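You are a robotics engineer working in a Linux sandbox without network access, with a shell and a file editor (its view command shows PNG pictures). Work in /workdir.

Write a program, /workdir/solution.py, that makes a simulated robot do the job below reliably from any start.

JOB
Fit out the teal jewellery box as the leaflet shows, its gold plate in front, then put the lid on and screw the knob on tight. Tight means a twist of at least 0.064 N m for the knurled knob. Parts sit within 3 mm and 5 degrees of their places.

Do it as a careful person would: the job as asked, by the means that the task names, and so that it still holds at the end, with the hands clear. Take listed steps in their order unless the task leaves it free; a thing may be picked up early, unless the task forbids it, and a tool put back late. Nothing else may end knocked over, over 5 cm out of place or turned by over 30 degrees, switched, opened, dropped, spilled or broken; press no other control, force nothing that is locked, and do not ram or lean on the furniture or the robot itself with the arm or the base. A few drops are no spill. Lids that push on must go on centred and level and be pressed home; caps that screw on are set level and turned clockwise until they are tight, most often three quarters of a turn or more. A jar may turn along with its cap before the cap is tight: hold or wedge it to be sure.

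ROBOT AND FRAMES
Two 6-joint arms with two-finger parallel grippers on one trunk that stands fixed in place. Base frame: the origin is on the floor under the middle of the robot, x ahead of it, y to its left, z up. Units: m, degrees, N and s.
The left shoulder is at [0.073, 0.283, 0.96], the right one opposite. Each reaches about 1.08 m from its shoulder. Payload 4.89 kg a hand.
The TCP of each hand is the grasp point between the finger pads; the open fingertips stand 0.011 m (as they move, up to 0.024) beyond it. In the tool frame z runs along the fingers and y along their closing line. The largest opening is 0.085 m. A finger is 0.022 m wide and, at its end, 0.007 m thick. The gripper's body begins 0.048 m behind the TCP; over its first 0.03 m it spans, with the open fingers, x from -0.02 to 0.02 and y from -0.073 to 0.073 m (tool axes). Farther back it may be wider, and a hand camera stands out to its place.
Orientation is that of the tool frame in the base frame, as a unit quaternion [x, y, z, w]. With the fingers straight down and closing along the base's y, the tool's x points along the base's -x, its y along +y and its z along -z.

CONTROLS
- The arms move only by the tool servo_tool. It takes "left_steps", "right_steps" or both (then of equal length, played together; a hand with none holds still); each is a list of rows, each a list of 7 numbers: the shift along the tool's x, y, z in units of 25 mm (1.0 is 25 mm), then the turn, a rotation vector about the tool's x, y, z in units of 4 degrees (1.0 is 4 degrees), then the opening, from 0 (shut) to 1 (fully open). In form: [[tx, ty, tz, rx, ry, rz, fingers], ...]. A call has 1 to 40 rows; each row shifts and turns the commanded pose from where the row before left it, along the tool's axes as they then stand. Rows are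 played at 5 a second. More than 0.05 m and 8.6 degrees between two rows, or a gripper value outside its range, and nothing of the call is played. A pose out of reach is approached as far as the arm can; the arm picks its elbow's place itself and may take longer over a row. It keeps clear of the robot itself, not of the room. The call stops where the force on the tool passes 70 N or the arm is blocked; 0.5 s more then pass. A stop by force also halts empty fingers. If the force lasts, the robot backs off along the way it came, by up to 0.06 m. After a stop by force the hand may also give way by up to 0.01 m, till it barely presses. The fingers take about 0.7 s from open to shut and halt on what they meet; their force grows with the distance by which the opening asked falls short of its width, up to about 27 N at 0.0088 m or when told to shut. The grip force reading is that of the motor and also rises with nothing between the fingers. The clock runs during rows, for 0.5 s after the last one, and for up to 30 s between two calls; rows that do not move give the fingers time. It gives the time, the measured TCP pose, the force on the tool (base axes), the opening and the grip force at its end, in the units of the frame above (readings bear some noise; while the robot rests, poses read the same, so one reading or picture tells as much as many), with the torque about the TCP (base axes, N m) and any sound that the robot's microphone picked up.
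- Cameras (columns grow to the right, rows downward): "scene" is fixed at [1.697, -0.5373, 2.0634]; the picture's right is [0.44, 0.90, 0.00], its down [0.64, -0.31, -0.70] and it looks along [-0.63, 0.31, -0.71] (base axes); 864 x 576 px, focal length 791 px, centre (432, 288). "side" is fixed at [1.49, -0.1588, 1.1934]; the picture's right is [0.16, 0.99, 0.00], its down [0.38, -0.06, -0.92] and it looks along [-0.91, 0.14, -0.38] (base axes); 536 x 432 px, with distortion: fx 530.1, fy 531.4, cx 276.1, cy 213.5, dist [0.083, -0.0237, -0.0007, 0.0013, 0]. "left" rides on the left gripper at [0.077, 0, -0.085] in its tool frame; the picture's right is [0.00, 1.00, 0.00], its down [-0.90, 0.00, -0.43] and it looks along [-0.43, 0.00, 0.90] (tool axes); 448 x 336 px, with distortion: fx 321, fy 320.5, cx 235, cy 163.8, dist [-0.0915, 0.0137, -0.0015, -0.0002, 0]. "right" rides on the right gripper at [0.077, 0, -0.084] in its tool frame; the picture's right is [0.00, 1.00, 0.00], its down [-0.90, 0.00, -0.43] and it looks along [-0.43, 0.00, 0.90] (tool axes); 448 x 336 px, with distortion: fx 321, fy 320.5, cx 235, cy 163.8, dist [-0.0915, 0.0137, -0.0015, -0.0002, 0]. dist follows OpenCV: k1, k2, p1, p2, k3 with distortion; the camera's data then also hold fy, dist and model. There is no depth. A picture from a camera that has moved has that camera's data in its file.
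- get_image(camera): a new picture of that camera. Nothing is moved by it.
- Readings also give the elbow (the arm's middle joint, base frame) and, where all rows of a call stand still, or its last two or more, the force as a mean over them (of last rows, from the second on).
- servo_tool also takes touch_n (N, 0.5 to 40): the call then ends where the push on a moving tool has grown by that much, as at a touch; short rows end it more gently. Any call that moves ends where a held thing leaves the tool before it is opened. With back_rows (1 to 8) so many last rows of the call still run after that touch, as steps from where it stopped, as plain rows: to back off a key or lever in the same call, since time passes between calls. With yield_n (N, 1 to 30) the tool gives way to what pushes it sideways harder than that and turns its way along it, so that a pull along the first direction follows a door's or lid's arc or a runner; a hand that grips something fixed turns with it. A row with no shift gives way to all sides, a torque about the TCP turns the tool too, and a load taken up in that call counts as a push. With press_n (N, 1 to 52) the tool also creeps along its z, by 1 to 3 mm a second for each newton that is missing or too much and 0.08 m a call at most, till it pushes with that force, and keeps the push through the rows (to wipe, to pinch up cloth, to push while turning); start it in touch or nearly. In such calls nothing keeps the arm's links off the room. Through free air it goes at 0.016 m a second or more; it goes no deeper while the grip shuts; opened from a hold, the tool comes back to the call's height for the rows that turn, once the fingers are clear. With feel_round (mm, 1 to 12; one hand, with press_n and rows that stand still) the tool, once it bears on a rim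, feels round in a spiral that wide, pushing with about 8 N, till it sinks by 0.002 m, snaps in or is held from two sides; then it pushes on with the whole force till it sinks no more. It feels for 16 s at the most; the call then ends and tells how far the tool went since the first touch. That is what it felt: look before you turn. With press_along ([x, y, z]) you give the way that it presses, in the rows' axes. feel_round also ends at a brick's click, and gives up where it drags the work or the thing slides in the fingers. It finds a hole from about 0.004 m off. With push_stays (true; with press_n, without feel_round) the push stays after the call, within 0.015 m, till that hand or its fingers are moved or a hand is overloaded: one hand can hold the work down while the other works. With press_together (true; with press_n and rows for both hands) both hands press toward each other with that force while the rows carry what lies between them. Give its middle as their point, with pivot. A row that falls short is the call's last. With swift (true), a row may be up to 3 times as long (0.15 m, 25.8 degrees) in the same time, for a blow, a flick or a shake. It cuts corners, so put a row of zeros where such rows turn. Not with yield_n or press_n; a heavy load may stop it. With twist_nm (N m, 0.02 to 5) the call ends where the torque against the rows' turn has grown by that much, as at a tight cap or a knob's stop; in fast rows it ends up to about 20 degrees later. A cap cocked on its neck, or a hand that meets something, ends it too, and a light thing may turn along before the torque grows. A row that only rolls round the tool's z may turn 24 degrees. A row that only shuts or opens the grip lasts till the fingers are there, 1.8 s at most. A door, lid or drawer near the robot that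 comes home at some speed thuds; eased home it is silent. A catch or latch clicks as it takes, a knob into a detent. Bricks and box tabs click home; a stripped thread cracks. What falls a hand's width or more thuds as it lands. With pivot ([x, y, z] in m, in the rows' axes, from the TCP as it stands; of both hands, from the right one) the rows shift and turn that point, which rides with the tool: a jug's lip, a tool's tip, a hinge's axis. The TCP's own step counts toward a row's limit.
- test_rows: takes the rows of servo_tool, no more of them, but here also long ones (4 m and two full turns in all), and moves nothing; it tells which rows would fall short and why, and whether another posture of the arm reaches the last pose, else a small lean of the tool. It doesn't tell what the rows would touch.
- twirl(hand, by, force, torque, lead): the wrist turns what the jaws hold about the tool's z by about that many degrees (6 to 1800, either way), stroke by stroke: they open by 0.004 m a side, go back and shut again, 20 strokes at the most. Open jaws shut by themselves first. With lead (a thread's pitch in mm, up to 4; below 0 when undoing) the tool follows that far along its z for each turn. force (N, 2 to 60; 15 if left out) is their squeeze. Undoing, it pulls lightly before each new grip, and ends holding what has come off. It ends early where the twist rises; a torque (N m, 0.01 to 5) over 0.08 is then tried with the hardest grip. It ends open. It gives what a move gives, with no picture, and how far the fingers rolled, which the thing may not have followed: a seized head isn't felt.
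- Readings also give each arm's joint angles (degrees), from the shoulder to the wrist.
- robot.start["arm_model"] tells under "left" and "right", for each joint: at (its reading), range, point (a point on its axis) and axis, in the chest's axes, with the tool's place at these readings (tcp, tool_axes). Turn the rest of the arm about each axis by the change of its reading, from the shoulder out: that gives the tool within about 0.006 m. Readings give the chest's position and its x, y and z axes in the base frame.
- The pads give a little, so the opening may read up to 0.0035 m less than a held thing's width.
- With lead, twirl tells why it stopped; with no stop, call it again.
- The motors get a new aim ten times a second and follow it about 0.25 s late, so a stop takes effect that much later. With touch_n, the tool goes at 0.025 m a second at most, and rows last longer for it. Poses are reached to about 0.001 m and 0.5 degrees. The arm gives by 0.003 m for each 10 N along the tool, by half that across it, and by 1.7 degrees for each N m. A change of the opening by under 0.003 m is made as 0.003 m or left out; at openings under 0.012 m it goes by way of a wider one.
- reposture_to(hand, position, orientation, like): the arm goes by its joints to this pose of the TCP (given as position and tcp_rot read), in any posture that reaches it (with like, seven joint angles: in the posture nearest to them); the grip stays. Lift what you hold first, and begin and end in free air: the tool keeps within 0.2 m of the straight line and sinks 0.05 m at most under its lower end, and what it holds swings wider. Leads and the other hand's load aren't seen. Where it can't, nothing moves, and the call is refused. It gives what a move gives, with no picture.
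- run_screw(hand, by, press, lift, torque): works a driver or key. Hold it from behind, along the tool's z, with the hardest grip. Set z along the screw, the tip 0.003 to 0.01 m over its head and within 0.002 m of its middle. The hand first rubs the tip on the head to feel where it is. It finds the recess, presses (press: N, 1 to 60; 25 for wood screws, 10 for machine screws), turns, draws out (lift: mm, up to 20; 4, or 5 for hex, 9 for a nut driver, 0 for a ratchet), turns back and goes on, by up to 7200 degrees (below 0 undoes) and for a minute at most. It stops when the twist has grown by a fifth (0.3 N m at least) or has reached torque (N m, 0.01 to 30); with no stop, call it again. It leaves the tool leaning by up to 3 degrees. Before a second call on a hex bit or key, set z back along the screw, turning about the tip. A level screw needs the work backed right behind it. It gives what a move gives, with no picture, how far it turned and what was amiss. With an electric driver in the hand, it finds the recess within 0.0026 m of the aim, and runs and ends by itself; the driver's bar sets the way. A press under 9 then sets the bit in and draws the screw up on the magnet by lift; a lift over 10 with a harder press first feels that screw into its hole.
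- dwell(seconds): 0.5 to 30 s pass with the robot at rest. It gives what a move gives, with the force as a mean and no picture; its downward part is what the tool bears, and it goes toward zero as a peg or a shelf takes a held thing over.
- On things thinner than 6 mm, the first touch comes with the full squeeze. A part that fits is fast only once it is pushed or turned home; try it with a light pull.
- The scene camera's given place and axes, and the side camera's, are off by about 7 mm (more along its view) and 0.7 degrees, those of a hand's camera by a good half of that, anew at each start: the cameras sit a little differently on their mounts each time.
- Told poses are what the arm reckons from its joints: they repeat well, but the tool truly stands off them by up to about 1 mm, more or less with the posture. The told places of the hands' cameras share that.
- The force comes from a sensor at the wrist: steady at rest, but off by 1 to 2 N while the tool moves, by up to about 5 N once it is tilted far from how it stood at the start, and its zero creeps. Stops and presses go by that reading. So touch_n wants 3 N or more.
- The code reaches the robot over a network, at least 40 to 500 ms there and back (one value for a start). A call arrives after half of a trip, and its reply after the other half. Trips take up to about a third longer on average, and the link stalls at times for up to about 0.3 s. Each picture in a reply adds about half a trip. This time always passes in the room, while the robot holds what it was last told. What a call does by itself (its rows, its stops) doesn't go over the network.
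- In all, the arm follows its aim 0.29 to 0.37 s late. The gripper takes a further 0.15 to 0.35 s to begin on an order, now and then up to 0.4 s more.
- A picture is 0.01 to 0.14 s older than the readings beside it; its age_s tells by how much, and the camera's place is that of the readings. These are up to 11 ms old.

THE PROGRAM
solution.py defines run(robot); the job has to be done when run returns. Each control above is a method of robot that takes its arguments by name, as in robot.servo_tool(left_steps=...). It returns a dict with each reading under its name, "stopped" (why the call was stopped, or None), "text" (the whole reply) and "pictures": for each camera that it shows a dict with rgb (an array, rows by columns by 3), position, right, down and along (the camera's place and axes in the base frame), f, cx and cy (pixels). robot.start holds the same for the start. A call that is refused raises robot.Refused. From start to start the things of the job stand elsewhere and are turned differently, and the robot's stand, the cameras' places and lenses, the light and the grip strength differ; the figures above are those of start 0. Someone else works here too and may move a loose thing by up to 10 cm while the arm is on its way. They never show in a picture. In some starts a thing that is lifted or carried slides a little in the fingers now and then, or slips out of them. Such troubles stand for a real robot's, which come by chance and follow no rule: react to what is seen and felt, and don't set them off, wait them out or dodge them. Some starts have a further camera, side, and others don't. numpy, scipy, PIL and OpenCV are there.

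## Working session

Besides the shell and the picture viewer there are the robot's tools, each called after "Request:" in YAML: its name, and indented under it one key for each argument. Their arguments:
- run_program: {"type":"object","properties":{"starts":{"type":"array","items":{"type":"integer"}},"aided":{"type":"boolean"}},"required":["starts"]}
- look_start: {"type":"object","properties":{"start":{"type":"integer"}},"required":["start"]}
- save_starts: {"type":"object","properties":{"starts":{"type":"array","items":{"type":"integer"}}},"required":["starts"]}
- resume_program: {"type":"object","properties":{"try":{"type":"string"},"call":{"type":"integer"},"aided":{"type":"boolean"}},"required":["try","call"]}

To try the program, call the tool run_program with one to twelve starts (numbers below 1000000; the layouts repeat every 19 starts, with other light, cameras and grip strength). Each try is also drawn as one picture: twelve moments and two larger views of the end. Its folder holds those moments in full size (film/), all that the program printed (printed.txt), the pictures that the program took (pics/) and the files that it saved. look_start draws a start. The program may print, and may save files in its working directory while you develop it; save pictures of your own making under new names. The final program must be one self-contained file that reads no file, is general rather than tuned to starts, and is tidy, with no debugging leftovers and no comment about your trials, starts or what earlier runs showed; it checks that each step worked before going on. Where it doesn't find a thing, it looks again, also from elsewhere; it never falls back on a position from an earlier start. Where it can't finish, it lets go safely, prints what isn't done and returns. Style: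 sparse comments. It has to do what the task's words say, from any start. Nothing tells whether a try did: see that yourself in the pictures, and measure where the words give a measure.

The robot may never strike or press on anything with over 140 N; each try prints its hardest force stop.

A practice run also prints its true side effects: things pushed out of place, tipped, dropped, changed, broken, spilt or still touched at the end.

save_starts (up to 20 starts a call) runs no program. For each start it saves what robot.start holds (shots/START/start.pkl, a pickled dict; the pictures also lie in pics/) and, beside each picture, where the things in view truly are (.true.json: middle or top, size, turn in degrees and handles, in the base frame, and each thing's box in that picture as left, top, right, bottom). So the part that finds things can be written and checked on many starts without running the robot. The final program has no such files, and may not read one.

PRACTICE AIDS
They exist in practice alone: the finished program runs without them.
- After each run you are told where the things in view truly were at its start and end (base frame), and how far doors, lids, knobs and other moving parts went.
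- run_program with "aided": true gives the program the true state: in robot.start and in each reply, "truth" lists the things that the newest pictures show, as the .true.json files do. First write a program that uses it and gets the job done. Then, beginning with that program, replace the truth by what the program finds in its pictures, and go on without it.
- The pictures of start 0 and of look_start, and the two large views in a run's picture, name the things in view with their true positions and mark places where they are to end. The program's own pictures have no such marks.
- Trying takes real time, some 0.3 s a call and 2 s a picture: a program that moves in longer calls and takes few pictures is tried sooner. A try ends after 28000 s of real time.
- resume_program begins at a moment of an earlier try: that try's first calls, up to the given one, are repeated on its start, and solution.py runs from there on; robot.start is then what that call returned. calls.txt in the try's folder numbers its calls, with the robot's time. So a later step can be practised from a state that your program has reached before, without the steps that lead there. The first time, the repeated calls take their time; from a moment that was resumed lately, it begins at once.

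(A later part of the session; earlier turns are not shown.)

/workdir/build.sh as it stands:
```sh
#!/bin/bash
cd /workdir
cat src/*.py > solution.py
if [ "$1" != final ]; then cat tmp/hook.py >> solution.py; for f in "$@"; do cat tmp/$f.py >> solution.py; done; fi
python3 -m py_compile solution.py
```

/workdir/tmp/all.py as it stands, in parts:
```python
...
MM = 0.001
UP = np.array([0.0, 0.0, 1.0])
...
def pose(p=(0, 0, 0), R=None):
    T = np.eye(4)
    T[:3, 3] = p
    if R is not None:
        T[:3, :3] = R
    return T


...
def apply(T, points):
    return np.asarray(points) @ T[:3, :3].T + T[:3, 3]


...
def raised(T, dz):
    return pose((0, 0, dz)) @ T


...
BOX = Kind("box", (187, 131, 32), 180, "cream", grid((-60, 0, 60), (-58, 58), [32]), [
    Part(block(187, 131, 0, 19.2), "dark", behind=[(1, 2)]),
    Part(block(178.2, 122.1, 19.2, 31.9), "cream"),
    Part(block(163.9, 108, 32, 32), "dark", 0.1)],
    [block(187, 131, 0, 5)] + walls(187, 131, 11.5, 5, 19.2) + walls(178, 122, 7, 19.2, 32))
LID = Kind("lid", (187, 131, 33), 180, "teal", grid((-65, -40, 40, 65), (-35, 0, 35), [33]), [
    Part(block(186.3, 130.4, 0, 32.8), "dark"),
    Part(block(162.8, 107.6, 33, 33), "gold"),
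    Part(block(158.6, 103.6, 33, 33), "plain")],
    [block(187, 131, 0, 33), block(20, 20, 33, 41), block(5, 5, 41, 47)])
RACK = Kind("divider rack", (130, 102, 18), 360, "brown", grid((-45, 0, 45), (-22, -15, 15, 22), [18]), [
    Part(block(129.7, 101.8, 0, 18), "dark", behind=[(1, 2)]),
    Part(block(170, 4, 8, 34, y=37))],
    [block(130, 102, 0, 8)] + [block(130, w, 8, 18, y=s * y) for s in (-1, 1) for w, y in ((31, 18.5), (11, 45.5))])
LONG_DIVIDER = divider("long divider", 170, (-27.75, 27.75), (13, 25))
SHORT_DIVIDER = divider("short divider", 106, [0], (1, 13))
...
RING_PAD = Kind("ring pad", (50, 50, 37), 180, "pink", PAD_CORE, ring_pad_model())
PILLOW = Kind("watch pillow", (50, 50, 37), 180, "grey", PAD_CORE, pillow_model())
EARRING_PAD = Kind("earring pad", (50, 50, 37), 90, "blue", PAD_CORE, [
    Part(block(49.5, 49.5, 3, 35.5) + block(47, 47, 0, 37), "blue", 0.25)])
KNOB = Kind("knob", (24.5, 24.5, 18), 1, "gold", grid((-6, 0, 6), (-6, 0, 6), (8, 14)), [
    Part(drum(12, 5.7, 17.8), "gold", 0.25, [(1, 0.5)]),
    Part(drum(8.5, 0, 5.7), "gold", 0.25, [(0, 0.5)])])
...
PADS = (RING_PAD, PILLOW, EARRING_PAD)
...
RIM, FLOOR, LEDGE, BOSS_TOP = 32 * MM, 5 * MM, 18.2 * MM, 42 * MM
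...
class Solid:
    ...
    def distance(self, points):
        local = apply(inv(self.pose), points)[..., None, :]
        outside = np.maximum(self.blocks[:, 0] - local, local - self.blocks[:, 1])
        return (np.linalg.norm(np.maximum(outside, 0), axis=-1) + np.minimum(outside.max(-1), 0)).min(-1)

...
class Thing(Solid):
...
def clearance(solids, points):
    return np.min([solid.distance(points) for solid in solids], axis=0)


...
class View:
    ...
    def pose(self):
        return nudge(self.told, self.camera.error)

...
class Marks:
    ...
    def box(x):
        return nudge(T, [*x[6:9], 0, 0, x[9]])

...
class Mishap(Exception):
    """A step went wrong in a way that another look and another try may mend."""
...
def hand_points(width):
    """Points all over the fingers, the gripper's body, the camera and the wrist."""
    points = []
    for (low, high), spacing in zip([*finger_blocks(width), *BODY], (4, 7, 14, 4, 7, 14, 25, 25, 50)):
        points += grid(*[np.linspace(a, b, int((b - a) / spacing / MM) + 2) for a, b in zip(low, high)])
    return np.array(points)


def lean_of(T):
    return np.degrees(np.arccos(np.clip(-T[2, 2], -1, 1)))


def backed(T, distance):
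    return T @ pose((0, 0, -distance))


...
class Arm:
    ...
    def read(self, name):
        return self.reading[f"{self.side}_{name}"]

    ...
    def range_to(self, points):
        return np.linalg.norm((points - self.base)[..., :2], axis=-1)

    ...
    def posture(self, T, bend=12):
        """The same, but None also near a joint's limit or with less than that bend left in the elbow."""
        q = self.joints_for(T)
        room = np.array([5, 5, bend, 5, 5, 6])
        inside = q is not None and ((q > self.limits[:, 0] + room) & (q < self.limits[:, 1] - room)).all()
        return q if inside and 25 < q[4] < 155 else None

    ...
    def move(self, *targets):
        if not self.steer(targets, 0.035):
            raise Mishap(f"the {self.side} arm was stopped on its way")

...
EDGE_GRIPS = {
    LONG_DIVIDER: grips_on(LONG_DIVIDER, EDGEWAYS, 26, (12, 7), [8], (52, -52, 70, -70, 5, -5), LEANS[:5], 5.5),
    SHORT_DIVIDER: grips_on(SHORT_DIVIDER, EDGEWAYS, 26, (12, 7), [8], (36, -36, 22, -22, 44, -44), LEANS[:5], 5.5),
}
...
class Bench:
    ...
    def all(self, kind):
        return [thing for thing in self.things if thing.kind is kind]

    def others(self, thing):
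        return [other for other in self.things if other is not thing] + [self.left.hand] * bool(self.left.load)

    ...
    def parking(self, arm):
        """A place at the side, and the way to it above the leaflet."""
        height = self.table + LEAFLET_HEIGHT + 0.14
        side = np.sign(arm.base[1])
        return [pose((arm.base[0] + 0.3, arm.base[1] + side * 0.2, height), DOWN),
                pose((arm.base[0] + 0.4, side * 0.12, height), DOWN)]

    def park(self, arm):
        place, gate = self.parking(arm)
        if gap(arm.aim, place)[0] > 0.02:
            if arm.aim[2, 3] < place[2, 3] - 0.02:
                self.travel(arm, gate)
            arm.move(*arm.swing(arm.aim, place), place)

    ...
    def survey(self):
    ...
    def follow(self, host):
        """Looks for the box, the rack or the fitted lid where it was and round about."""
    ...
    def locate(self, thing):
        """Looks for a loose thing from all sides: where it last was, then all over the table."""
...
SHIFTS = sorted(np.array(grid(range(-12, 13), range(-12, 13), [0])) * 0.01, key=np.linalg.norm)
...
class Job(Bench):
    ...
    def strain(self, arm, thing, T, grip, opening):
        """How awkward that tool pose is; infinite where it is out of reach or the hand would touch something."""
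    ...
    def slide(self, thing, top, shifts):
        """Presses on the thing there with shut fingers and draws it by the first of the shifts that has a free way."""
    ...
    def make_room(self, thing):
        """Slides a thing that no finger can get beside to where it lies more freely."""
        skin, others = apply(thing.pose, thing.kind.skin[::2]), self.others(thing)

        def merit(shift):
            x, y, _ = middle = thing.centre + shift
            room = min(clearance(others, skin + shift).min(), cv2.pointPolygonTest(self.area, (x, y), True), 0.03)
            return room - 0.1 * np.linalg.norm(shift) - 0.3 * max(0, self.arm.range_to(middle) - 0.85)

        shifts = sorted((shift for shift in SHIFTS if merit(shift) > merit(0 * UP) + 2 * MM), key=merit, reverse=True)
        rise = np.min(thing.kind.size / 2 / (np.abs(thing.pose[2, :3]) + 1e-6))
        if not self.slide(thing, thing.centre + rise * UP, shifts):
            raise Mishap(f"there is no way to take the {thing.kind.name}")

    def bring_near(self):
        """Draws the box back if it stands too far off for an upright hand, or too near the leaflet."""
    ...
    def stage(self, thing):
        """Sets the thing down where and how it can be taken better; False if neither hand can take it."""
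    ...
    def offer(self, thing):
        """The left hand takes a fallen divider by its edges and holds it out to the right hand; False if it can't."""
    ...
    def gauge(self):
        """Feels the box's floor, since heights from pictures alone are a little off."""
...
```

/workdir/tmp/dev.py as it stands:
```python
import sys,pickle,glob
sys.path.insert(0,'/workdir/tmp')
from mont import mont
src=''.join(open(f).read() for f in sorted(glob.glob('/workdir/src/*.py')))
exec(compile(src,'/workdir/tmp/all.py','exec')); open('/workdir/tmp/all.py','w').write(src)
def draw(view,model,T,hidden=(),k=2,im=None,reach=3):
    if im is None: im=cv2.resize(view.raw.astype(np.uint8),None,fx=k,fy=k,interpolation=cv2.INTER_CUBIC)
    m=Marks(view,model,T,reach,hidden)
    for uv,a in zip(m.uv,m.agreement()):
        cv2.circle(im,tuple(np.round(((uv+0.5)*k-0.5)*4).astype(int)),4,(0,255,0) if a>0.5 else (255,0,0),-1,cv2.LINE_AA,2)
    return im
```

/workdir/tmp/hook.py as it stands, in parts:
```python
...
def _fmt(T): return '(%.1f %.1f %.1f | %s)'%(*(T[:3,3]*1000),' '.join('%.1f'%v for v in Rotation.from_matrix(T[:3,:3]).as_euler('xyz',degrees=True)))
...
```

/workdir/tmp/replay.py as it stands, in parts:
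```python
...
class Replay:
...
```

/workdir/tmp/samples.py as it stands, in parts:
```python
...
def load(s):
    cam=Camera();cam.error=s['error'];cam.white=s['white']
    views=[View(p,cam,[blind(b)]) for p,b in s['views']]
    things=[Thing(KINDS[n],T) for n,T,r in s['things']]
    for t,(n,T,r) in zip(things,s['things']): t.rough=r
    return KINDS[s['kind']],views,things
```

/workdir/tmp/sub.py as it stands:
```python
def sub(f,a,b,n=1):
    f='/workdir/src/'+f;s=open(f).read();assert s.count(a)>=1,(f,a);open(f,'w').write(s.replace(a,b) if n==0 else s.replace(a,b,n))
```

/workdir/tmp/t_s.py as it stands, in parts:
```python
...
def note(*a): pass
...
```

```bash
cd /workdir && cat > tmp/x_slide.py <<'E'
def _dev(robot):
    j=Job(robot)
    j.left.move(raised(j.left.aim, max(0.05, j.parking(j.left)[0][2, 3] - j.left.aim[2, 3])))
    j.park(j.left); j.survey(); j.gauge()
    note('range',j.arm.range_to(j.box.centre))
    out=(j.box.centre-j.arm.base)*(1,1,0);out/=np.linalg.norm(out)
    want=out*0.08
    ok=j.slide(j.box,apply(j.box.pose,UP*FLOOR),sorted(SHIFTS,key=lambda s:np.linalg.norm(s-want)))
    j.follow(j.box); note('range',j.arm.range_to(j.box.centre))
    j.bring_near(); note('range',j.arm.range_to(j.box.centre))
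    for kind in (EARRING_PAD,KNOB):
        t=j.all(kind)[0]
        rise = np.min(t.kind.size / 2 / (np.abs(t.pose[2, :3]) + 1e-6))
        was=t.pose
        j.slide(t,t.centre+rise*UP,[s for s in SHIFTS if np.linalg.norm(s)>0.029])
        j.locate(t); note('   moved',_fmt(t.pose),_fmt(was))
    j.park(j.arm)
E
./build.sh x_slide
```

```text
(no output)
```

Request:
run_program:
  starts: [7,2]
  aided: true

```text
start 7: the program ran to its end; ended at 58 s after 28 calls; force stops 0; side effects: none; picture: runs/027_start7/film.png
truly, at the start (base frame, m): teal jewellery box middle [0.666, 0.125, 0.756], turned 110.0 degrees; long divider middle [0.442, 0.197, 0.761], turned 9.0 degrees; short divider middle [0.453, 0.124, 0.761], turned 9.0 degrees; short divider middle [0.447, 0.161, 0.761], turned 9.0 degrees; ring pad middle [0.417, -0.09, 0.758], turned 159.0 degrees; ring pad middle [0.925, -0.059, 0.758], turned 161.0 degrees; watch pillow middle [0.757, -0.038, 0.758], turned 16.0 degrees; earring pad middle [0.535, -0.089, 0.758], turned 103.0 degrees; teal box lid middle [0.939, 0.085, 0.763], turned -20.0 degrees; knurled knob middle [0.788, -0.101, 0.749], turned -145.0 degrees; leaflet middle [0.736, 0.393, 0.873], turned -2.0 degrees; divider rack middle [0.447, 0.161, 0.749], turned 9.0 degrees
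truly, at the end (base frame, m): teal jewellery box middle [0.622, 0.085, 0.756], turned 109.0 degrees; long divider middle [0.442, 0.197, 0.761], turned 9.0 degrees; short divider middle [0.453, 0.124, 0.761], turned 9.0 degrees; short divider middle [0.447, 0.161, 0.761], turned 9.0 degrees; ring pad middle [0.417, -0.09, 0.758], turned 159.0 degrees; ring pad middle [0.925, -0.059, 0.758], turned 161.0 degrees; watch pillow middle [0.757, -0.038, 0.758], turned 16.0 degrees; earring pad middle [0.535, -0.089, 0.758], turned 103.0 degrees; teal box lid middle [0.939, 0.085, 0.763], turned -20.0 degrees; knurled knob middle [0.788, -0.101, 0.749], turned -145.0 degrees; divider rack middle [0.447, 0.161, 0.749], turned 9.0 degrees; leaflet middle [0.736, 0.393, 0.873], turned -2.0 degrees
 (most recent call last):
  File "solution.py", line 1809, in run
    try: _dev(r) if '_dev' in globals() else _run(r)
         ~~~~^^^
  File "solution.py", line 1817, in _dev
    j.park(j.left); j.survey(); j.gauge()
                                ~~~~~~~^^
  File "solution.py", line 1595, in gauge
    raise Mishap("the box's floor was not felt")
<run_path>.Mishap: the box's floor was not felt

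start 2: the program ran to its end; ended at 174 s after 65 calls; force stops 0; side effects: none; picture: runs/027_start2/film.png
truly, at the start (base frame, m): teal jewellery box middle [0.631, 0.049, 0.756], turned -2.0 degrees; long divider middle [0.376, 0.15, 0.761], turned 0.0 degrees; short divider middle [0.376, 0.076, 0.761], turned 0.0 degrees; short divider middle [0.376, 0.113, 0.761], turned 0.0 degrees; ring pad middle [0.474, -0.024, 0.758], turned 66.0 degrees; ring pad middle [0.961, -0.102, 0.758], turned 76.0 degrees; watch pillow middle [0.801, -0.092, 0.758], turned -131.0 degrees; earring pad middle [0.39, -0.142, 0.758], turned -154.0 degrees; teal box lid middle [0.864, 0.094, 0.763], turned 2.0 degrees; knurled knob middle [0.662, -0.076, 0.749], turned 101.0 degrees; leaflet middle [0.549, 0.315, 0.873], turned -9.0 degrees; divider rack middle [0.376, 0.113, 0.749], turned 0.0 degrees
truly, at the end (base frame, m): teal jewellery box middle [0.66, 0.096, 0.756], turned -3.0 degrees; long divider middle [0.376, 0.15, 0.761], turned 0.0 degrees; short divider middle [0.376, 0.076, 0.761], turned 0.0 degrees; short divider middle [0.376, 0.113, 0.761], turned 0.0 degrees; ring pad middle [0.474, -0.024, 0.758], turned 66.0 degrees; ring pad middle [0.961, -0.102, 0.758], turned 76.0 degrees; watch pillow middle [0.801, -0.092, 0.758], turned -131.0 degrees; earring pad middle [0.369, -0.141, 0.758], turned -154.0 degrees; teal box lid middle [0.864, 0.094, 0.763], turned 2.0 degrees; knurled knob middle [0.635, -0.076, 0.749], turned 101.0 degrees
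```

```bash
cd /workdir && cut -c1-230 runs/027_start7/dev.txt | tail -22; echo; cut -c1-230 runs/027_start2/dev.txt | sed -n '/range/,$p' | grep -v pic
```

```text
    watch pillow [0.98, 0.3, 0.35, 0.45, 0.4, 0.33]
    earring pad [0.95]
    knob [0.93]
   plate 1.0
#25 t=54.0 r servo n=7  [0.6668, 0.1246, 0.7987] F [-0.1, 0.4, 0.4] M [-0.05, -0.01, 0.01] w 0.0 24.2 
      T teal jewellery box 1 [0.622, 0.085, 0.756] 109.0 tilt 0 in right [-30.  52.  43.]
#26 t=55.6 r servo n=16 {'touch_n': 8.0} [0.6668, 0.1247, 0.7962] F [-0.9, 0.7, 1.3] M [-0.1, -0.11, 0.03] w 0.0 24.4 stopped in row 5 (right hand): the force on the tool changed by as much as was asked; the commanded pose now lie
   press 27.6
#27 t=56.8 r servo n=2  [0.6666, 0.1247, 0.799] F [-0.1, -0.2, 0.3] M [0.02, -0.03, 0.0] w 0.0 24.2 
#28 t=58.1 r servo n=3  [0.6667, 0.1255, 0.8289] F [-0.7, 0.4, -0.3] M [-0.05, -0.1, -0.01] w 0.0 23.9 
Traceback (most recent call last):
  File "solution.py", line 1809, in run
    try: _dev(r) if '_dev' in globals() else _run(r)
         ~~~~^^^
  File "solution.py", line 1817, in _dev
    j.park(j.left); j.survey(); j.gauge()
                                ~~~~~~~^^
  File "solution.py", line 1595, in gauge
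    raise Mishap("the box's floor was not felt")
<run_path>.Mishap: the box's floor was not felt

cpu 8.981740957000001

range 0.7383668802667186
   slide box [0.03 0.05 0.  ] 1.9733978480797736 (631.1 48.3 769.5 | 180.0 0.0 -80.6)
#29 t=65.0 r servo n=15  [0.6307, 0.0485, 0.7994] F [-0.3, 0.1, 0.6] M [0.0, -0.05, 0.01] w 0.0 15.7 
#30 t=68.3 r servo n=17 {'touch_n': 5.0} [0.6311, 0.0479, 0.7693] F [-0.3, -0.1, 0.9] M [0.02, -0.01, 0.01] w 0.0 10.7 stopped in row 14 (right hand): the force on the tool changed by as much as was asked; the commanded pose now l
#31 t=69.6 r servo n=3 {'press_n': 8.0, 'press_along': [np.float64(-0.0), np.float64(-0.0), np.float64(1.0)]} [0.6311, 0.048, 0.7693] F [-2.6, -2.1, 11.0] M [-0.03, 0.1, 0.01] w 0.0 11.5 
#32 t=74.0 r servo n=18 {'press_n': 8.0, 'press_along': [np.float64(-0.0), np.float64(-0.0), np.float64(1.0)]} [0.6604, 0.0974, 0.7692] F [-2.6, -4.9, 7.5] M [-0.06, -0.02, 0.02] w 0.0 11.1 
      T teal jewellery box 1 [0.66, 0.096, 0.756] -3.0 tilt 0 in right [ 1.  1. 13.]
#33 t=75.1 r servo n=2  [0.6607, 0.0981, 0.7958] F [-0.4, -0.2, -0.4] M [0.05, -0.06, -0.01] w 0.0 15.9 
#34 t=79.8 r servo n=20  [0.5954, 0.0499, 1.0047] F [-0.5, -0.1, -1.2] M [0.02, -0.03, -0.02] w 0.0851 0.0 
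#36 t=84.3 r servo n=18  [0.6298, 0.0125, 1.0049] F [-0.6, 0.4, -0.8] M [-0.09, -0.08, 0.04] w 0.0851 0.1 
   follow box (28.4 47.8 0.0 | 0.0 0.0 -1.9) 0.88
range 0.7914035455745242
range 0.7914035455745242
   slide earring pad [-0.03  0.    0.  ] 1.9694860061599713 (390.2 -142.8 800.9 | 180.0 0.0 -80.0)
#38 t=89.0 r servo n=17  [0.3905, -0.1429, 0.8306] F [-0.3, 0.0, -0.2] M [0.01, -0.04, 0.0] w 0.0 17.5 
#39 t=92.2 r servo n=17 {'touch_n': 5.0} [0.3904, -0.142, 0.801] F [0.1, 0.4, 1.0] M [0.0, -0.03, 0.0] w 0.0 17.1 stopped in row 13 (right hand): the force on the tool changed by as much as was asked; the commanded pose now lies o
#40 t=93.5 r servo n=3 {'press_n': 8.0, 'press_along': [np.float64(-0.0), np.float64(-0.0), np.float64(1.0)]} [0.3903, -0.142, 0.801] F [-1.7, -1.1, 8.9] M [-0.01, 0.04, 0.0] w 0.0 10.8 
#41 t=96.5 r servo n=11 {'press_n': 8.0, 'press_along': [np.float64(-0.0), np.float64(-0.0), np.float64(1.0)]} [0.3623, -0.142, 0.8013] F [4.2, 0.0, 7.3] M [0.06, -0.1, -0.01] w 0.0 11.5 
      T earring pad 1 [0.37, -0.141, 0.759] -154.0 tilt 0 in right [ 0. -8. 42.]
#42 t=97.6 r servo n=2  [0.3605, -0.1422, 0.828] F [-0.2, -0.1, -0.5] M [0.05, -0.02, 0.01] w 0.0 17.0 
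#43 t=105.4 r servo n=35  [0.4008, -0.0875, 0.9121] F [-0.2, -0.2, -0.4] M [0.04, -0.03, 0.01] w 0.0851 0.0 
#45 t=109.8 r servo n=18  [0.3357, -0.1313, 0.9132] F [-0.3, 0.3, 0.0] M [0.0, -0.04, 0.0] w 0.0851 0.0 
#47 t=114.3 r servo n=18  [0.3787, -0.1979, 0.9131] F [-0.1, 0.3, 0.0] M [0.0, 0.0, -0.02] w 0.0851 0.0 
#49 t=118.8 r servo n=18  [0.4455, -0.1541, 0.9131] F [-0.6, -0.4, -0.4] M [0.07, -0.08, -0.01] w 0.0851 0.0 
   locate earring pad [ 0.39  -0.143  0.76 ] 0.88 (369.1 -141.2 740.3 | -0.3 0.1 25.6)
   moved (369.1 -141.1 740.3 | -0.0 0.0 25.6) (390.2 -142.8 739.7 | 0.0 0.0 -153.6)
   slide knob [-0.03  0.    0.  ] 1.9999688760441423 (662.1 -76.8 782.8 | -180.0 0.0 -90.3)
#51 t=127.1 r servo n=17  [0.6625, -0.0777, 0.8126] F [-0.2, 0.0, 0.2] M [0.01, -0.01, 0.0] w 0.0 15.9 
#52 t=130.3 r servo n=17 {'touch_n': 5.0} [0.6623, -0.0779, 0.7825] F [-0.2, -0.2, 0.7] M [0.05, -0.01, 0.01] w 0.0 11.5 stopped in row 13 (right hand): the force on the tool changed by as much as was asked; the commanded pose now
#53 t=131.7 r servo n=3 {'press_n': 8.0, 'press_along': [np.float64(-0.0), np.float64(-0.0), np.float64(1.0)]} [0.6622, -0.0779, 0.7824] F [-2.5, -1.1, 8.9] M [0.0, 0.05, -0.01] w 0.0 10.8 
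#54 t=134.6 r servo n=11 {'press_n': 8.0, 'press_along': [np.float64(-0.0), np.float64(-0.0), np.float64(1.0)]} [0.6351, -0.0774, 0.7824] F [3.4, 0.4, 7.0] M [0.03, -0.04, 0.0] w 0.0 10.6 
      T knurled knob 1 [0.635, -0.076, 0.749] 101.0 tilt 0 in right [-1.  0. 33.]
#55 t=135.7 r servo n=2  [0.6339, -0.0771, 0.8078] F [0.3, 0.2, -0.4] M [0.0, 0.06, -0.01] w 0.0 15.9 
#56 t=143.3 r servo n=34  [0.6733, -0.0219, 0.9117] F [-0.1, 0.2, -0.9] M [-0.03, -0.01, 0.01] w 0.0851 0.1 
#58 t=147.8 r servo n=18  [0.6076, -0.0656, 0.9124] F [-0.1, 0.5, -0.4] M [-0.04, -0.01, -0.01] w 0.0851 0.1 
#60 t=152.2 r servo n=18  [0.6516, -0.1325, 0.9134] F [-0.2, 0.1, 0.1] M [0.0, -0.02, -0.01] w 0.0851 0.1 
#62 t=156.7 r servo n=18  [0.7177, -0.0877, 0.9137] F [-0.4, -0.1, -0.7] M [0.03, -0.05, 0.0] w 0.0851 0.1 
   locate knob [ 0.662 -0.077  0.76 ] 0.98 (635.2 -76.6 740.4 | 1.2 0.2 -157.0)
   moved (635.1 -76.4 740.3 | 0.0 -0.0 -56.7) (662.1 -76.8 740.6 | 0.0 0.0 36.1)
#64 t=168.2 r servo n=30  [0.4598, -0.1192, 1.16] F [-0.1, -0.1, -0.5] M [0.06, 0.0, -0.01] w 0.0851 0.1 
#65 t=173.5 r servo n=23  [0.3582, -0.6191, 1.1612] F [-0.1, 0.6, -0.5] M [-0.05, 0.0, 0.0] w 0.0851 0.1 
cpu 19.559885814999998
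```

```bash
cd /workdir && cat tmp/replay.py && cat > tmp/t_5.py <<'E'
import pickle
exec(open('/workdir/tmp/replay.py').read())
def note(*a): print(*a)
r=Replay('026_start5')
j=Job(r)
s=pickle.load(open('/workdir/tmp/st5.pkl','rb'))
K={k.name:k for k in (BOX,LID,RACK,LONG_DIVIDER,SHORT_DIVIDER,RING_PAD,PILLOW,EARRING_PAD,KNOB)}
j.things=[Thing(K[n],T) for n,T in s['things']];j.area,j.fence,j.table=s['area'],s['fence'],s['table']
j.box=j.all(BOX)[0]
t=j.things[s['i']]
for o in j.things: print(o.kind.name,_fmt(o.pose))
print('fence',j.fence)
for arm in (j.left,j.arm):
  for g in EDGE_GRIPS[t.kind]:
    T=t.pose@g.tool
    if lean_of(T)>56 or g.cost>25: continue
    points = apply(backed(T, max(0, g.slack - 3 * MM) * 2.2), np.vstack([hand_points(g.opening), hand_points(g.width)]))
    rooms={o.kind.name:round(o.distance(points).min()*1000,1) for o in j.others(t) if o.distance(points).min()<0.003}
    print(arm.side,g.cost,round(lean_of(T)),_fmt(T),rooms,round((points[:,2].min()-j.table)*1000,1),arm.posture(T,8) is not None,j.strain(arm,t,T,g,g.opening))
  break
E
python3 tmp/t_5.py 2>&1 | cut -c1-170 | head -70
```

```text
exec(open('/workdir/tmp/dev.py').read())
def note(*a): print(*a)
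def _fmt(T): return '(%.1f %.1f %.1f | %s)'%(*(T[:3,3]*1000),' '.join('%.1f'%v for v in Rotation.from_matrix(T[:3,:3]).as_euler('xyz',degrees=True)))
class Replay:
    class Refused(Exception): pass
    def __init__(s,run):
        s.start,s.log=pickle.load(open(f'/workdir/runs/{run}/log.pkl','rb'));s.i=0
    def __getattr__(s,k):
        def g(**a):
            kk,aa,o=s.log[s.i];s.i+=1
            assert kk==k,(s.i,kk,k)
            return o
        return g
lid (866.4 82.3 740.1 | 0.0 0.0 15.2)
divider rack (413.8 199.8 739.6 | 0.0 0.0 8.6)
ring pad (931.3 -103.9 739.5 | 0.0 0.0 -106.8)
ring pad (664.1 -117.3 739.3 | 0.0 0.0 75.0)
watch pillow (627.9 214.6 739.7 | 0.0 0.0 167.0)
earring pad (427.0 57.8 739.9 | 0.0 0.0 120.9)
knob (757.3 -84.6 740.0 | 0.0 0.0 61.2)
box (601.6 57.3 739.7 | 0.0 0.0 78.2)
short divider (418.4 111.9 741.7 | 90.0 0.0 -170.9)
short divider (413.8 199.8 747.6 | 0.0 0.0 8.6)
long divider (601.2 57.5 744.7 | 0.0 0.0 78.4)
fence 0.2947943692912396
left 0 0 (451.9 130.5 759.3 | -180.0 -0.0 9.1) {'divider rack': np.float64(-2.9)} 1.5 True inf
left 0 10 (451.7 130.4 760.8 | -180.0 -10.0 9.1) {'divider rack': np.float64(-2.9)} 1.4 True inf
left 0 10 (452.2 130.5 760.8 | -180.0 10.0 9.1) {'divider rack': np.float64(-2.8)} 1.4 True inf
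left 0 20 (451.2 130.3 761.6 | -180.0 -20.0 9.1) {'divider rack': np.float64(-2.9), 'earring pad': np.float64(1.1)} 1.2 True inf
left 0 20 (452.7 130.6 761.6 | -180.0 20.0 9.1) {'divider rack': np.float64(-2.8)} 1.2 True inf
left 8 0 (380.8 119.1 759.3 | -180.0 -0.0 9.1) {'divider rack': np.float64(-2.2)} 1.5 True inf
left 8 10 (380.6 119.1 760.8 | -180.0 -10.0 9.1) {'divider rack': np.float64(-2.2)} 1.4 True inf
left 8 10 (381.1 119.1 760.8 | -180.0 10.0 9.1) {'divider rack': np.float64(-2.2)} 1.4 True inf
left 8 20 (380.1 119.0 761.6 | -180.0 -20.0 9.1) {'divider rack': np.float64(-2.2)} 1.2 True inf
left 8 20 (381.6 119.2 761.6 | -180.0 20.0 9.1) {'divider rack': np.float64(-2.2), 'earring pad': np.float64(1.1)} 1.2 True inf
left 16 0 (438.1 128.3 759.3 | -180.0 -0.0 9.1) {'divider rack': np.float64(-2.7), 'earring pad': np.float64(2.2)} 1.5 True inf
left 16 10 (437.9 128.2 760.8 | -180.0 -10.0 9.1) {'divider rack': np.float64(-2.7), 'earring pad': np.float64(1.3)} 1.4 True inf
left 16 10 (438.4 128.3 760.8 | -180.0 10.0 9.1) {'divider rack': np.float64(-2.7), 'earring pad': np.float64(1.3)} 1.4 True inf
left 16 20 (437.4 128.1 761.6 | -180.0 -20.0 9.1) {'divider rack': np.float64(-2.8), 'earring pad': np.float64(1.1)} 1.2 True inf
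left 16 20 (438.8 128.4 761.6 | -180.0 20.0 9.1) {'divider rack': np.float64(-2.7), 'earring pad': np.float64(1.6)} 1.2 True inf
left 24 0 (394.7 121.3 759.3 | -180.0 -0.0 9.1) {'divider rack': np.float64(-2.3)} 1.5 True inf
left 24 10 (394.4 121.3 760.8 | -180.0 -10.0 9.1) {'divider rack': np.float64(-2.3)} 1.4 True inf
left 24 10 (394.9 121.4 760.8 | -180.0 10.0 9.1) {'divider rack': np.float64(-2.3)} 1.4 True inf
left 24 20 (393.9 121.2 761.6 | -180.0 -20.0 9.1) {'divider rack': np.float64(-2.4)} 1.2 True inf
left 24 20 (395.4 121.4 761.6 | -180.0 20.0 9.1) {'divider rack': np.float64(-2.3), 'earring pad': np.float64(1.1)} 1.2 True inf
left 25 0 (451.9 130.5 759.3 | -180.0 -0.0 9.1) {'divider rack': np.float64(-0.4)} 1.5 True inf
left 25 10 (451.7 130.4 760.8 | -180.0 -10.0 9.1) {'divider rack': np.float64(-0.4)} 1.4 True inf
left 25 10 (452.2 130.5 760.8 | -180.0 10.0 9.1) {'divider rack': np.float64(-0.3)} 1.4 True inf
left 25 20 (451.2 130.3 761.6 | -180.0 -20.0 9.1) {'divider rack': np.float64(-0.4), 'earring pad': np.float64(1.1)} 1.2 True inf
left 25 20 (452.7 130.6 761.6 | -180.0 20.0 9.1) {'divider rack': np.float64(-0.3)} 1.2 True inf
left 0 0 (380.8 119.1 759.3 | 180.0 0.0 -170.9) {'divider rack': np.float64(-2.2)} 1.5 True inf
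left 0 10 (381.1 119.1 760.8 | 180.0 -10.0 -170.9) {'divider rack': np.float64(-2.2)} 1.4 True inf
left 0 10 (380.6 119.1 760.8 | 180.0 10.0 -170.9) {'divider rack': np.float64(-2.2)} 1.4 True inf
left 0 20 (381.6 119.2 761.6 | 180.0 -20.0 -170.9) {'divider rack': np.float64(-2.2), 'earring pad': np.float64(1.1)} 1.2 True inf
left 0 20 (380.1 119.0 761.6 | 180.0 20.0 -170.9) {'divider rack': np.float64(-2.2)} 1.2 True inf
left 8 0 (451.9 130.5 759.3 | 180.0 0.0 -170.9) {'divider rack': np.float64(-2.9)} 1.5 True inf
left 8 10 (452.2 130.5 760.8 | 180.0 -10.0 -170.9) {'divider rack': np.float64(-2.8)} 1.4 True inf
left 8 10 (451.7 130.4 760.8 | 180.0 10.0 -170.9) {'divider rack': np.float64(-2.9)} 1.4 True inf
left 8 20 (452.7 130.6 761.6 | 180.0 -20.0 -170.9) {'divider rack': np.float64(-2.8)} 1.2 True inf
left 8 20 (451.2 130.3 761.6 | 180.0 20.0 -170.9) {'divider rack': np.float64(-2.9), 'earring pad': np.float64(1.1)} 1.2 True inf
left 16 0 (394.7 121.3 759.3 | 180.0 0.0 -170.9) {'divider rack': np.float64(-2.3)} 1.5 True inf
left 16 10 (394.9 121.4 760.8 | 180.0 -10.0 -170.9) {'divider rack': np.float64(-2.3)} 1.4 True inf
left 16 10 (394.4 121.3 760.8 | 180.0 10.0 -170.9) {'divider rack': np.float64(-2.3)} 1.4 True inf
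left 16 20 (395.4 121.4 761.6 | 180.0 -20.0 -170.9) {'divider rack': np.float64(-2.3), 'earring pad': np.float64(1.1)} 1.2 True inf
left 16 20 (393.9 121.2 761.6 | 180.0 20.0 -170.9) {'divider rack': np.float64(-2.4)} 1.2 True inf
left 24 0 (438.1 128.3 759.3 | 180.0 0.0 -170.9) {'divider rack': np.float64(-2.7), 'earring pad': np.float64(2.2)} 1.5 True inf
left 24 10 (438.4 128.3 760.8 | 180.0 -10.0 -170.9) {'divider rack': np.float64(-2.7), 'earring pad': np.float64(1.3)} 1.4 True inf
left 24 10 (437.9 128.2 760.8 | 180.0 10.0 -170.9) {'divider rack': np.float64(-2.7), 'earring pad': np.float64(1.3)} 1.4 True inf
left 24 20 (438.8 128.4 761.6 | 180.0 -20.0 -170.9) {'divider rack': np.float64(-2.7), 'earring pad': np.float64(1.6)} 1.2 True inf
left 24 20 (437.4 128.1 761.6 | 180.0 20.0 -170.9) {'divider rack': np.float64(-2.8), 'earring pad': np.float64(1.1)} 1.2 True inf
left 25 0 (380.8 119.1 759.3 | 180.0 0.0 -170.9) {'divider rack': np.float64(0.3)} 1.5 True inf
left 25 10 (381.1 119.1 760.8 | 180.0 -10.0 -170.9) {'divider rack': np.float64(0.3)} 1.4 True inf
left 25 10 (380.6 119.1 760.8 | 180.0 10.0 -170.9) {'divider rack': np.float64(0.3)} 1.4 True inf
left 25 20 (381.6 119.2 761.6 | 180.0 -20.0 -170.9) {'divider rack': np.float64(0.2), 'earring pad': np.float64(1.1)} 1.2 True inf
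left 25 20 (380.1 119.0 761.6 | 180.0 20.0 -170.9) {'divider rack': np.float64(0.2)} 1.2 True inf
```

```bash
cd /workdir && cat tmp/sub.py && python3 - <<'E'
exec(open('tmp/sub.py').read())
sub('f_job','''        """Slides a thing that no finger can get beside to where it lies more freely."""
        skin, others = apply(thing.pose, thing.kind.skin[::2]), self.others(thing)

        def merit(shift):
            x, y, _ = middle = thing.centre + shift
            room = min(clearance(others, skin + shift).min(), cv2.pointPolygonTest(self.area, (x, y), True), 0.03)
            return room - 0.1 * np.linalg.norm(shift) - 0.3 * max(0, self.arm.range_to(middle) - 0.85)

        shifts = sorted((shift for shift in SHIFTS if merit(shift) > merit(0 * UP) + 2 * MM), key=merit, reverse=True)
        rise = np.min(thing.kind.size / 2 / (np.abs(thing.pose[2, :3]) + 1e-6))
        if not self.slide(thing, thing.centre + rise * UP, shifts):
            raise Mishap(f"there is no way to take the {thing.kind.name}")
''','''        """Slides a thing that no finger can get beside to where it lies more freely, or takes a neighbour away."""
        skin, others = apply(thing.pose, thing.kind.skin[::2]), self.others(thing)

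        def merit(shift):
            x, y, _ = middle = thing.centre + shift
            rooms = np.minimum(clearance(others, skin + shift), 0.03)
            astray = max(0, 0.02 - cv2.pointPolygonTest(self.area, (x, y), True), self.arm.range_to(middle) - 0.85)
            return rooms.min() + rooms.mean() - 0.05 * np.linalg.norm(shift) - 0.5 * astray

        now = merit(0 * UP)
        shifts = sorted((shift for shift in SHIFTS if merit(shift) > now + 3 * MM), key=merit, reverse=True)
        rise = np.min(thing.kind.size / 2 / (np.abs(thing.pose[2, :3]) + 1e-6))
        if self.slide(thing, thing.centre + rise * UP, shifts):
            return
        loose = [other for other in others if other.kind in (KNOB, LID, *PADS) and other not in self.fitted]
        for other in sorted(loose, key=lambda other: other.distance(skin).min()):
            if other.distance(skin).min() < 0.04 and self.stage(other):
                return self.locate(other)
        raise Mishap(f"there is no way to take the {thing.kind.name}")
''')
E
./build.sh
cat > tmp/t_5.py <<'E'
import pickle
exec(open('/workdir/tmp/replay.py').read())
def note(*a): print(*a)
r=Replay('026_start5')
j=Job(r)
s=pickle.load(open('/workdir/tmp/st5.pkl','rb'))
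K={k.name:k for k in (BOX,LID,RACK,LONG_DIVIDER,SHORT_DIVIDER,RING_PAD,PILLOW,EARRING_PAD,KNOB)}
j.things=[Thing(K[n],T) for n,T in s['things']];j.area,j.fence,j.table=s['area'],s['fence'],s['table']
j.box=j.all(BOX)[0]
t=j.things[s['i']]
class Stop(Exception): pass
def tr(arm,T): raise Stop
j.travel=tr
try: j.make_room(t)
except Stop: pass
for sh in ((0.03,0,0),(0.04,0,0),(0.05,0,0)):
    P=t.pose;t.pose=pose(sh)@P
    try: print(sh,j.offer(t))
    except Stop: print(sh,'ok')
    t.pose=P
E
time python3 tmp/t_5.py 2>&1 | cut -c1-170 | head -70
```

```text
def sub(f,a,b,n=1):
    f='/workdir/src/'+f;s=open(f).read();assert s.count(a)>=1,(f,a);open(f,'w').write(s.replace(a,b) if n==0 else s.replace(a,b,n))
   slide short divider None 1.2147249117344838 (416.4 124.8 767.9 | -180.0 0.0 -93.2)
Traceback (most recent call last):
  File "/workdir/tmp/t_5.py", line 14, in <module>
    try: j.make_room(t)
         ~~~~~~~~~~~^^^
  File "/workdir/tmp/all.py", line 1408, in make_room
    raise Mishap(f"there is no way to take the {thing.kind.name}")
Mishap: there is no way to take the short dividerTraceback (most recent call last):
  File "<stdin>", line 2, in <module>
  File "<string>", line 2, in sub
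FileNotFoundError: [Errno 2] No such file or directory: '/workdir/src/f_job'

real	0m1.330s
user	0m1.398s
sys	0m0.069s
```

```bash
cd /workdir && cat > tmp/sub.py <<'E'
def sub(f,a,b,n=1):
    f='/workdir/src/'+f+('' if f.endswith('.py') else '.py');s=open(f).read();assert s.count(a)>=1,(f,a);open(f,'w').write(s.replace(a,b) if n==0 else s.replace(a,b,n))
E
python3 - <<'E'
exec(open('tmp/sub.py').read())
sub('f_job','''        """Slides a thing that no finger can get beside to where it lies more freely."""
        skin, others = apply(thing.pose, thing.kind.skin[::2]), self.others(thing)

        def merit(shift):
            x, y, _ = middle = thing.centre + shift
            room = min(clearance(others, skin + shift).min(), cv2.pointPolygonTest(self.area, (x, y), True), 0.03)
            return room - 0.1 * np.linalg.norm(shift) - 0.3 * max(0, self.arm.range_to(middle) - 0.85)

        shifts = sorted((shift for shift in SHIFTS if merit(shift) > merit(0 * UP) + 2 * MM), key=merit, reverse=True)
        rise = np.min(thing.kind.size / 2 / (np.abs(thing.pose[2, :3]) + 1e-6))
        if not self.slide(thing, thing.centre + rise * UP, shifts):
            raise Mishap(f"there is no way to take the {thing.kind.name}")
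''','''        """Slides a thing that no finger can get beside to where it lies more freely, or takes a neighbour away."""
        skin, others = apply(thing.pose, thing.kind.skin[::2]), self.others(thing)

        def merit(shift):
            x, y, _ = middle = thing.centre + shift
            rooms = np.minimum(clearance(others, skin + shift), 0.03)
            astray = max(0, 0.02 - cv2.pointPolygonTest(self.area, (x, y), True), self.arm.range_to(middle) - 0.85)
            return rooms.min() + rooms.mean() - 0.05 * np.linalg.norm(shift) - 0.5 * astray

        now = merit(0 * UP)
        shifts = sorted((shift for shift in SHIFTS if merit(shift) > now + 3 * MM), key=merit, reverse=True)
        rise = np.min(thing.kind.size / 2 / (np.abs(thing.pose[2, :3]) + 1e-6))
        if self.slide(thing, thing.centre + rise * UP, shifts):
            return
        loose = [other for other in others if other.kind in (KNOB, LID, *PADS) and other not in self.fitted]
        for other in sorted(loose, key=lambda other: other.distance(skin).min()):
            if other.distance(skin).min() < 0.04 and self.stage(other):
                return self.locate(other)
        raise Mishap(f"there is no way to take the {thing.kind.name}")
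''')
E
./build.sh; time python3 tmp/t_5.py 2>&1 | cut -c1-170 | head -70
```

```text
   slide short divider [0.03 0.   0.  ] 1.2147249117344838 (416.4 124.8 767.9 | -180.0 0.0 -93.2)
   plan left 2160 44 66 (0, '(-36.0 17.6 13.0 | -90.0 0.0 -180.0)', 0, '(720.0 0.0 839.7 | 50.0 0.0 0.0)')
(0.03, 0, 0) ok
   plan left 2160 46 66 (0, '(-36.0 17.6 13.0 | -90.0 0.0 -180.0)', 0, '(720.0 0.0 839.7 | 50.0 0.0 0.0)')
(0.04, 0, 0) ok
   plan left 2160 45 65 (0, '(-36.0 17.6 13.0 | -90.0 0.0 -180.0)', 0, '(720.0 0.0 839.7 | 50.0 0.0 0.0)')
(0.05, 0, 0) ok
real	0m1.870s
user	0m1.995s
sys	0m0.057s
```

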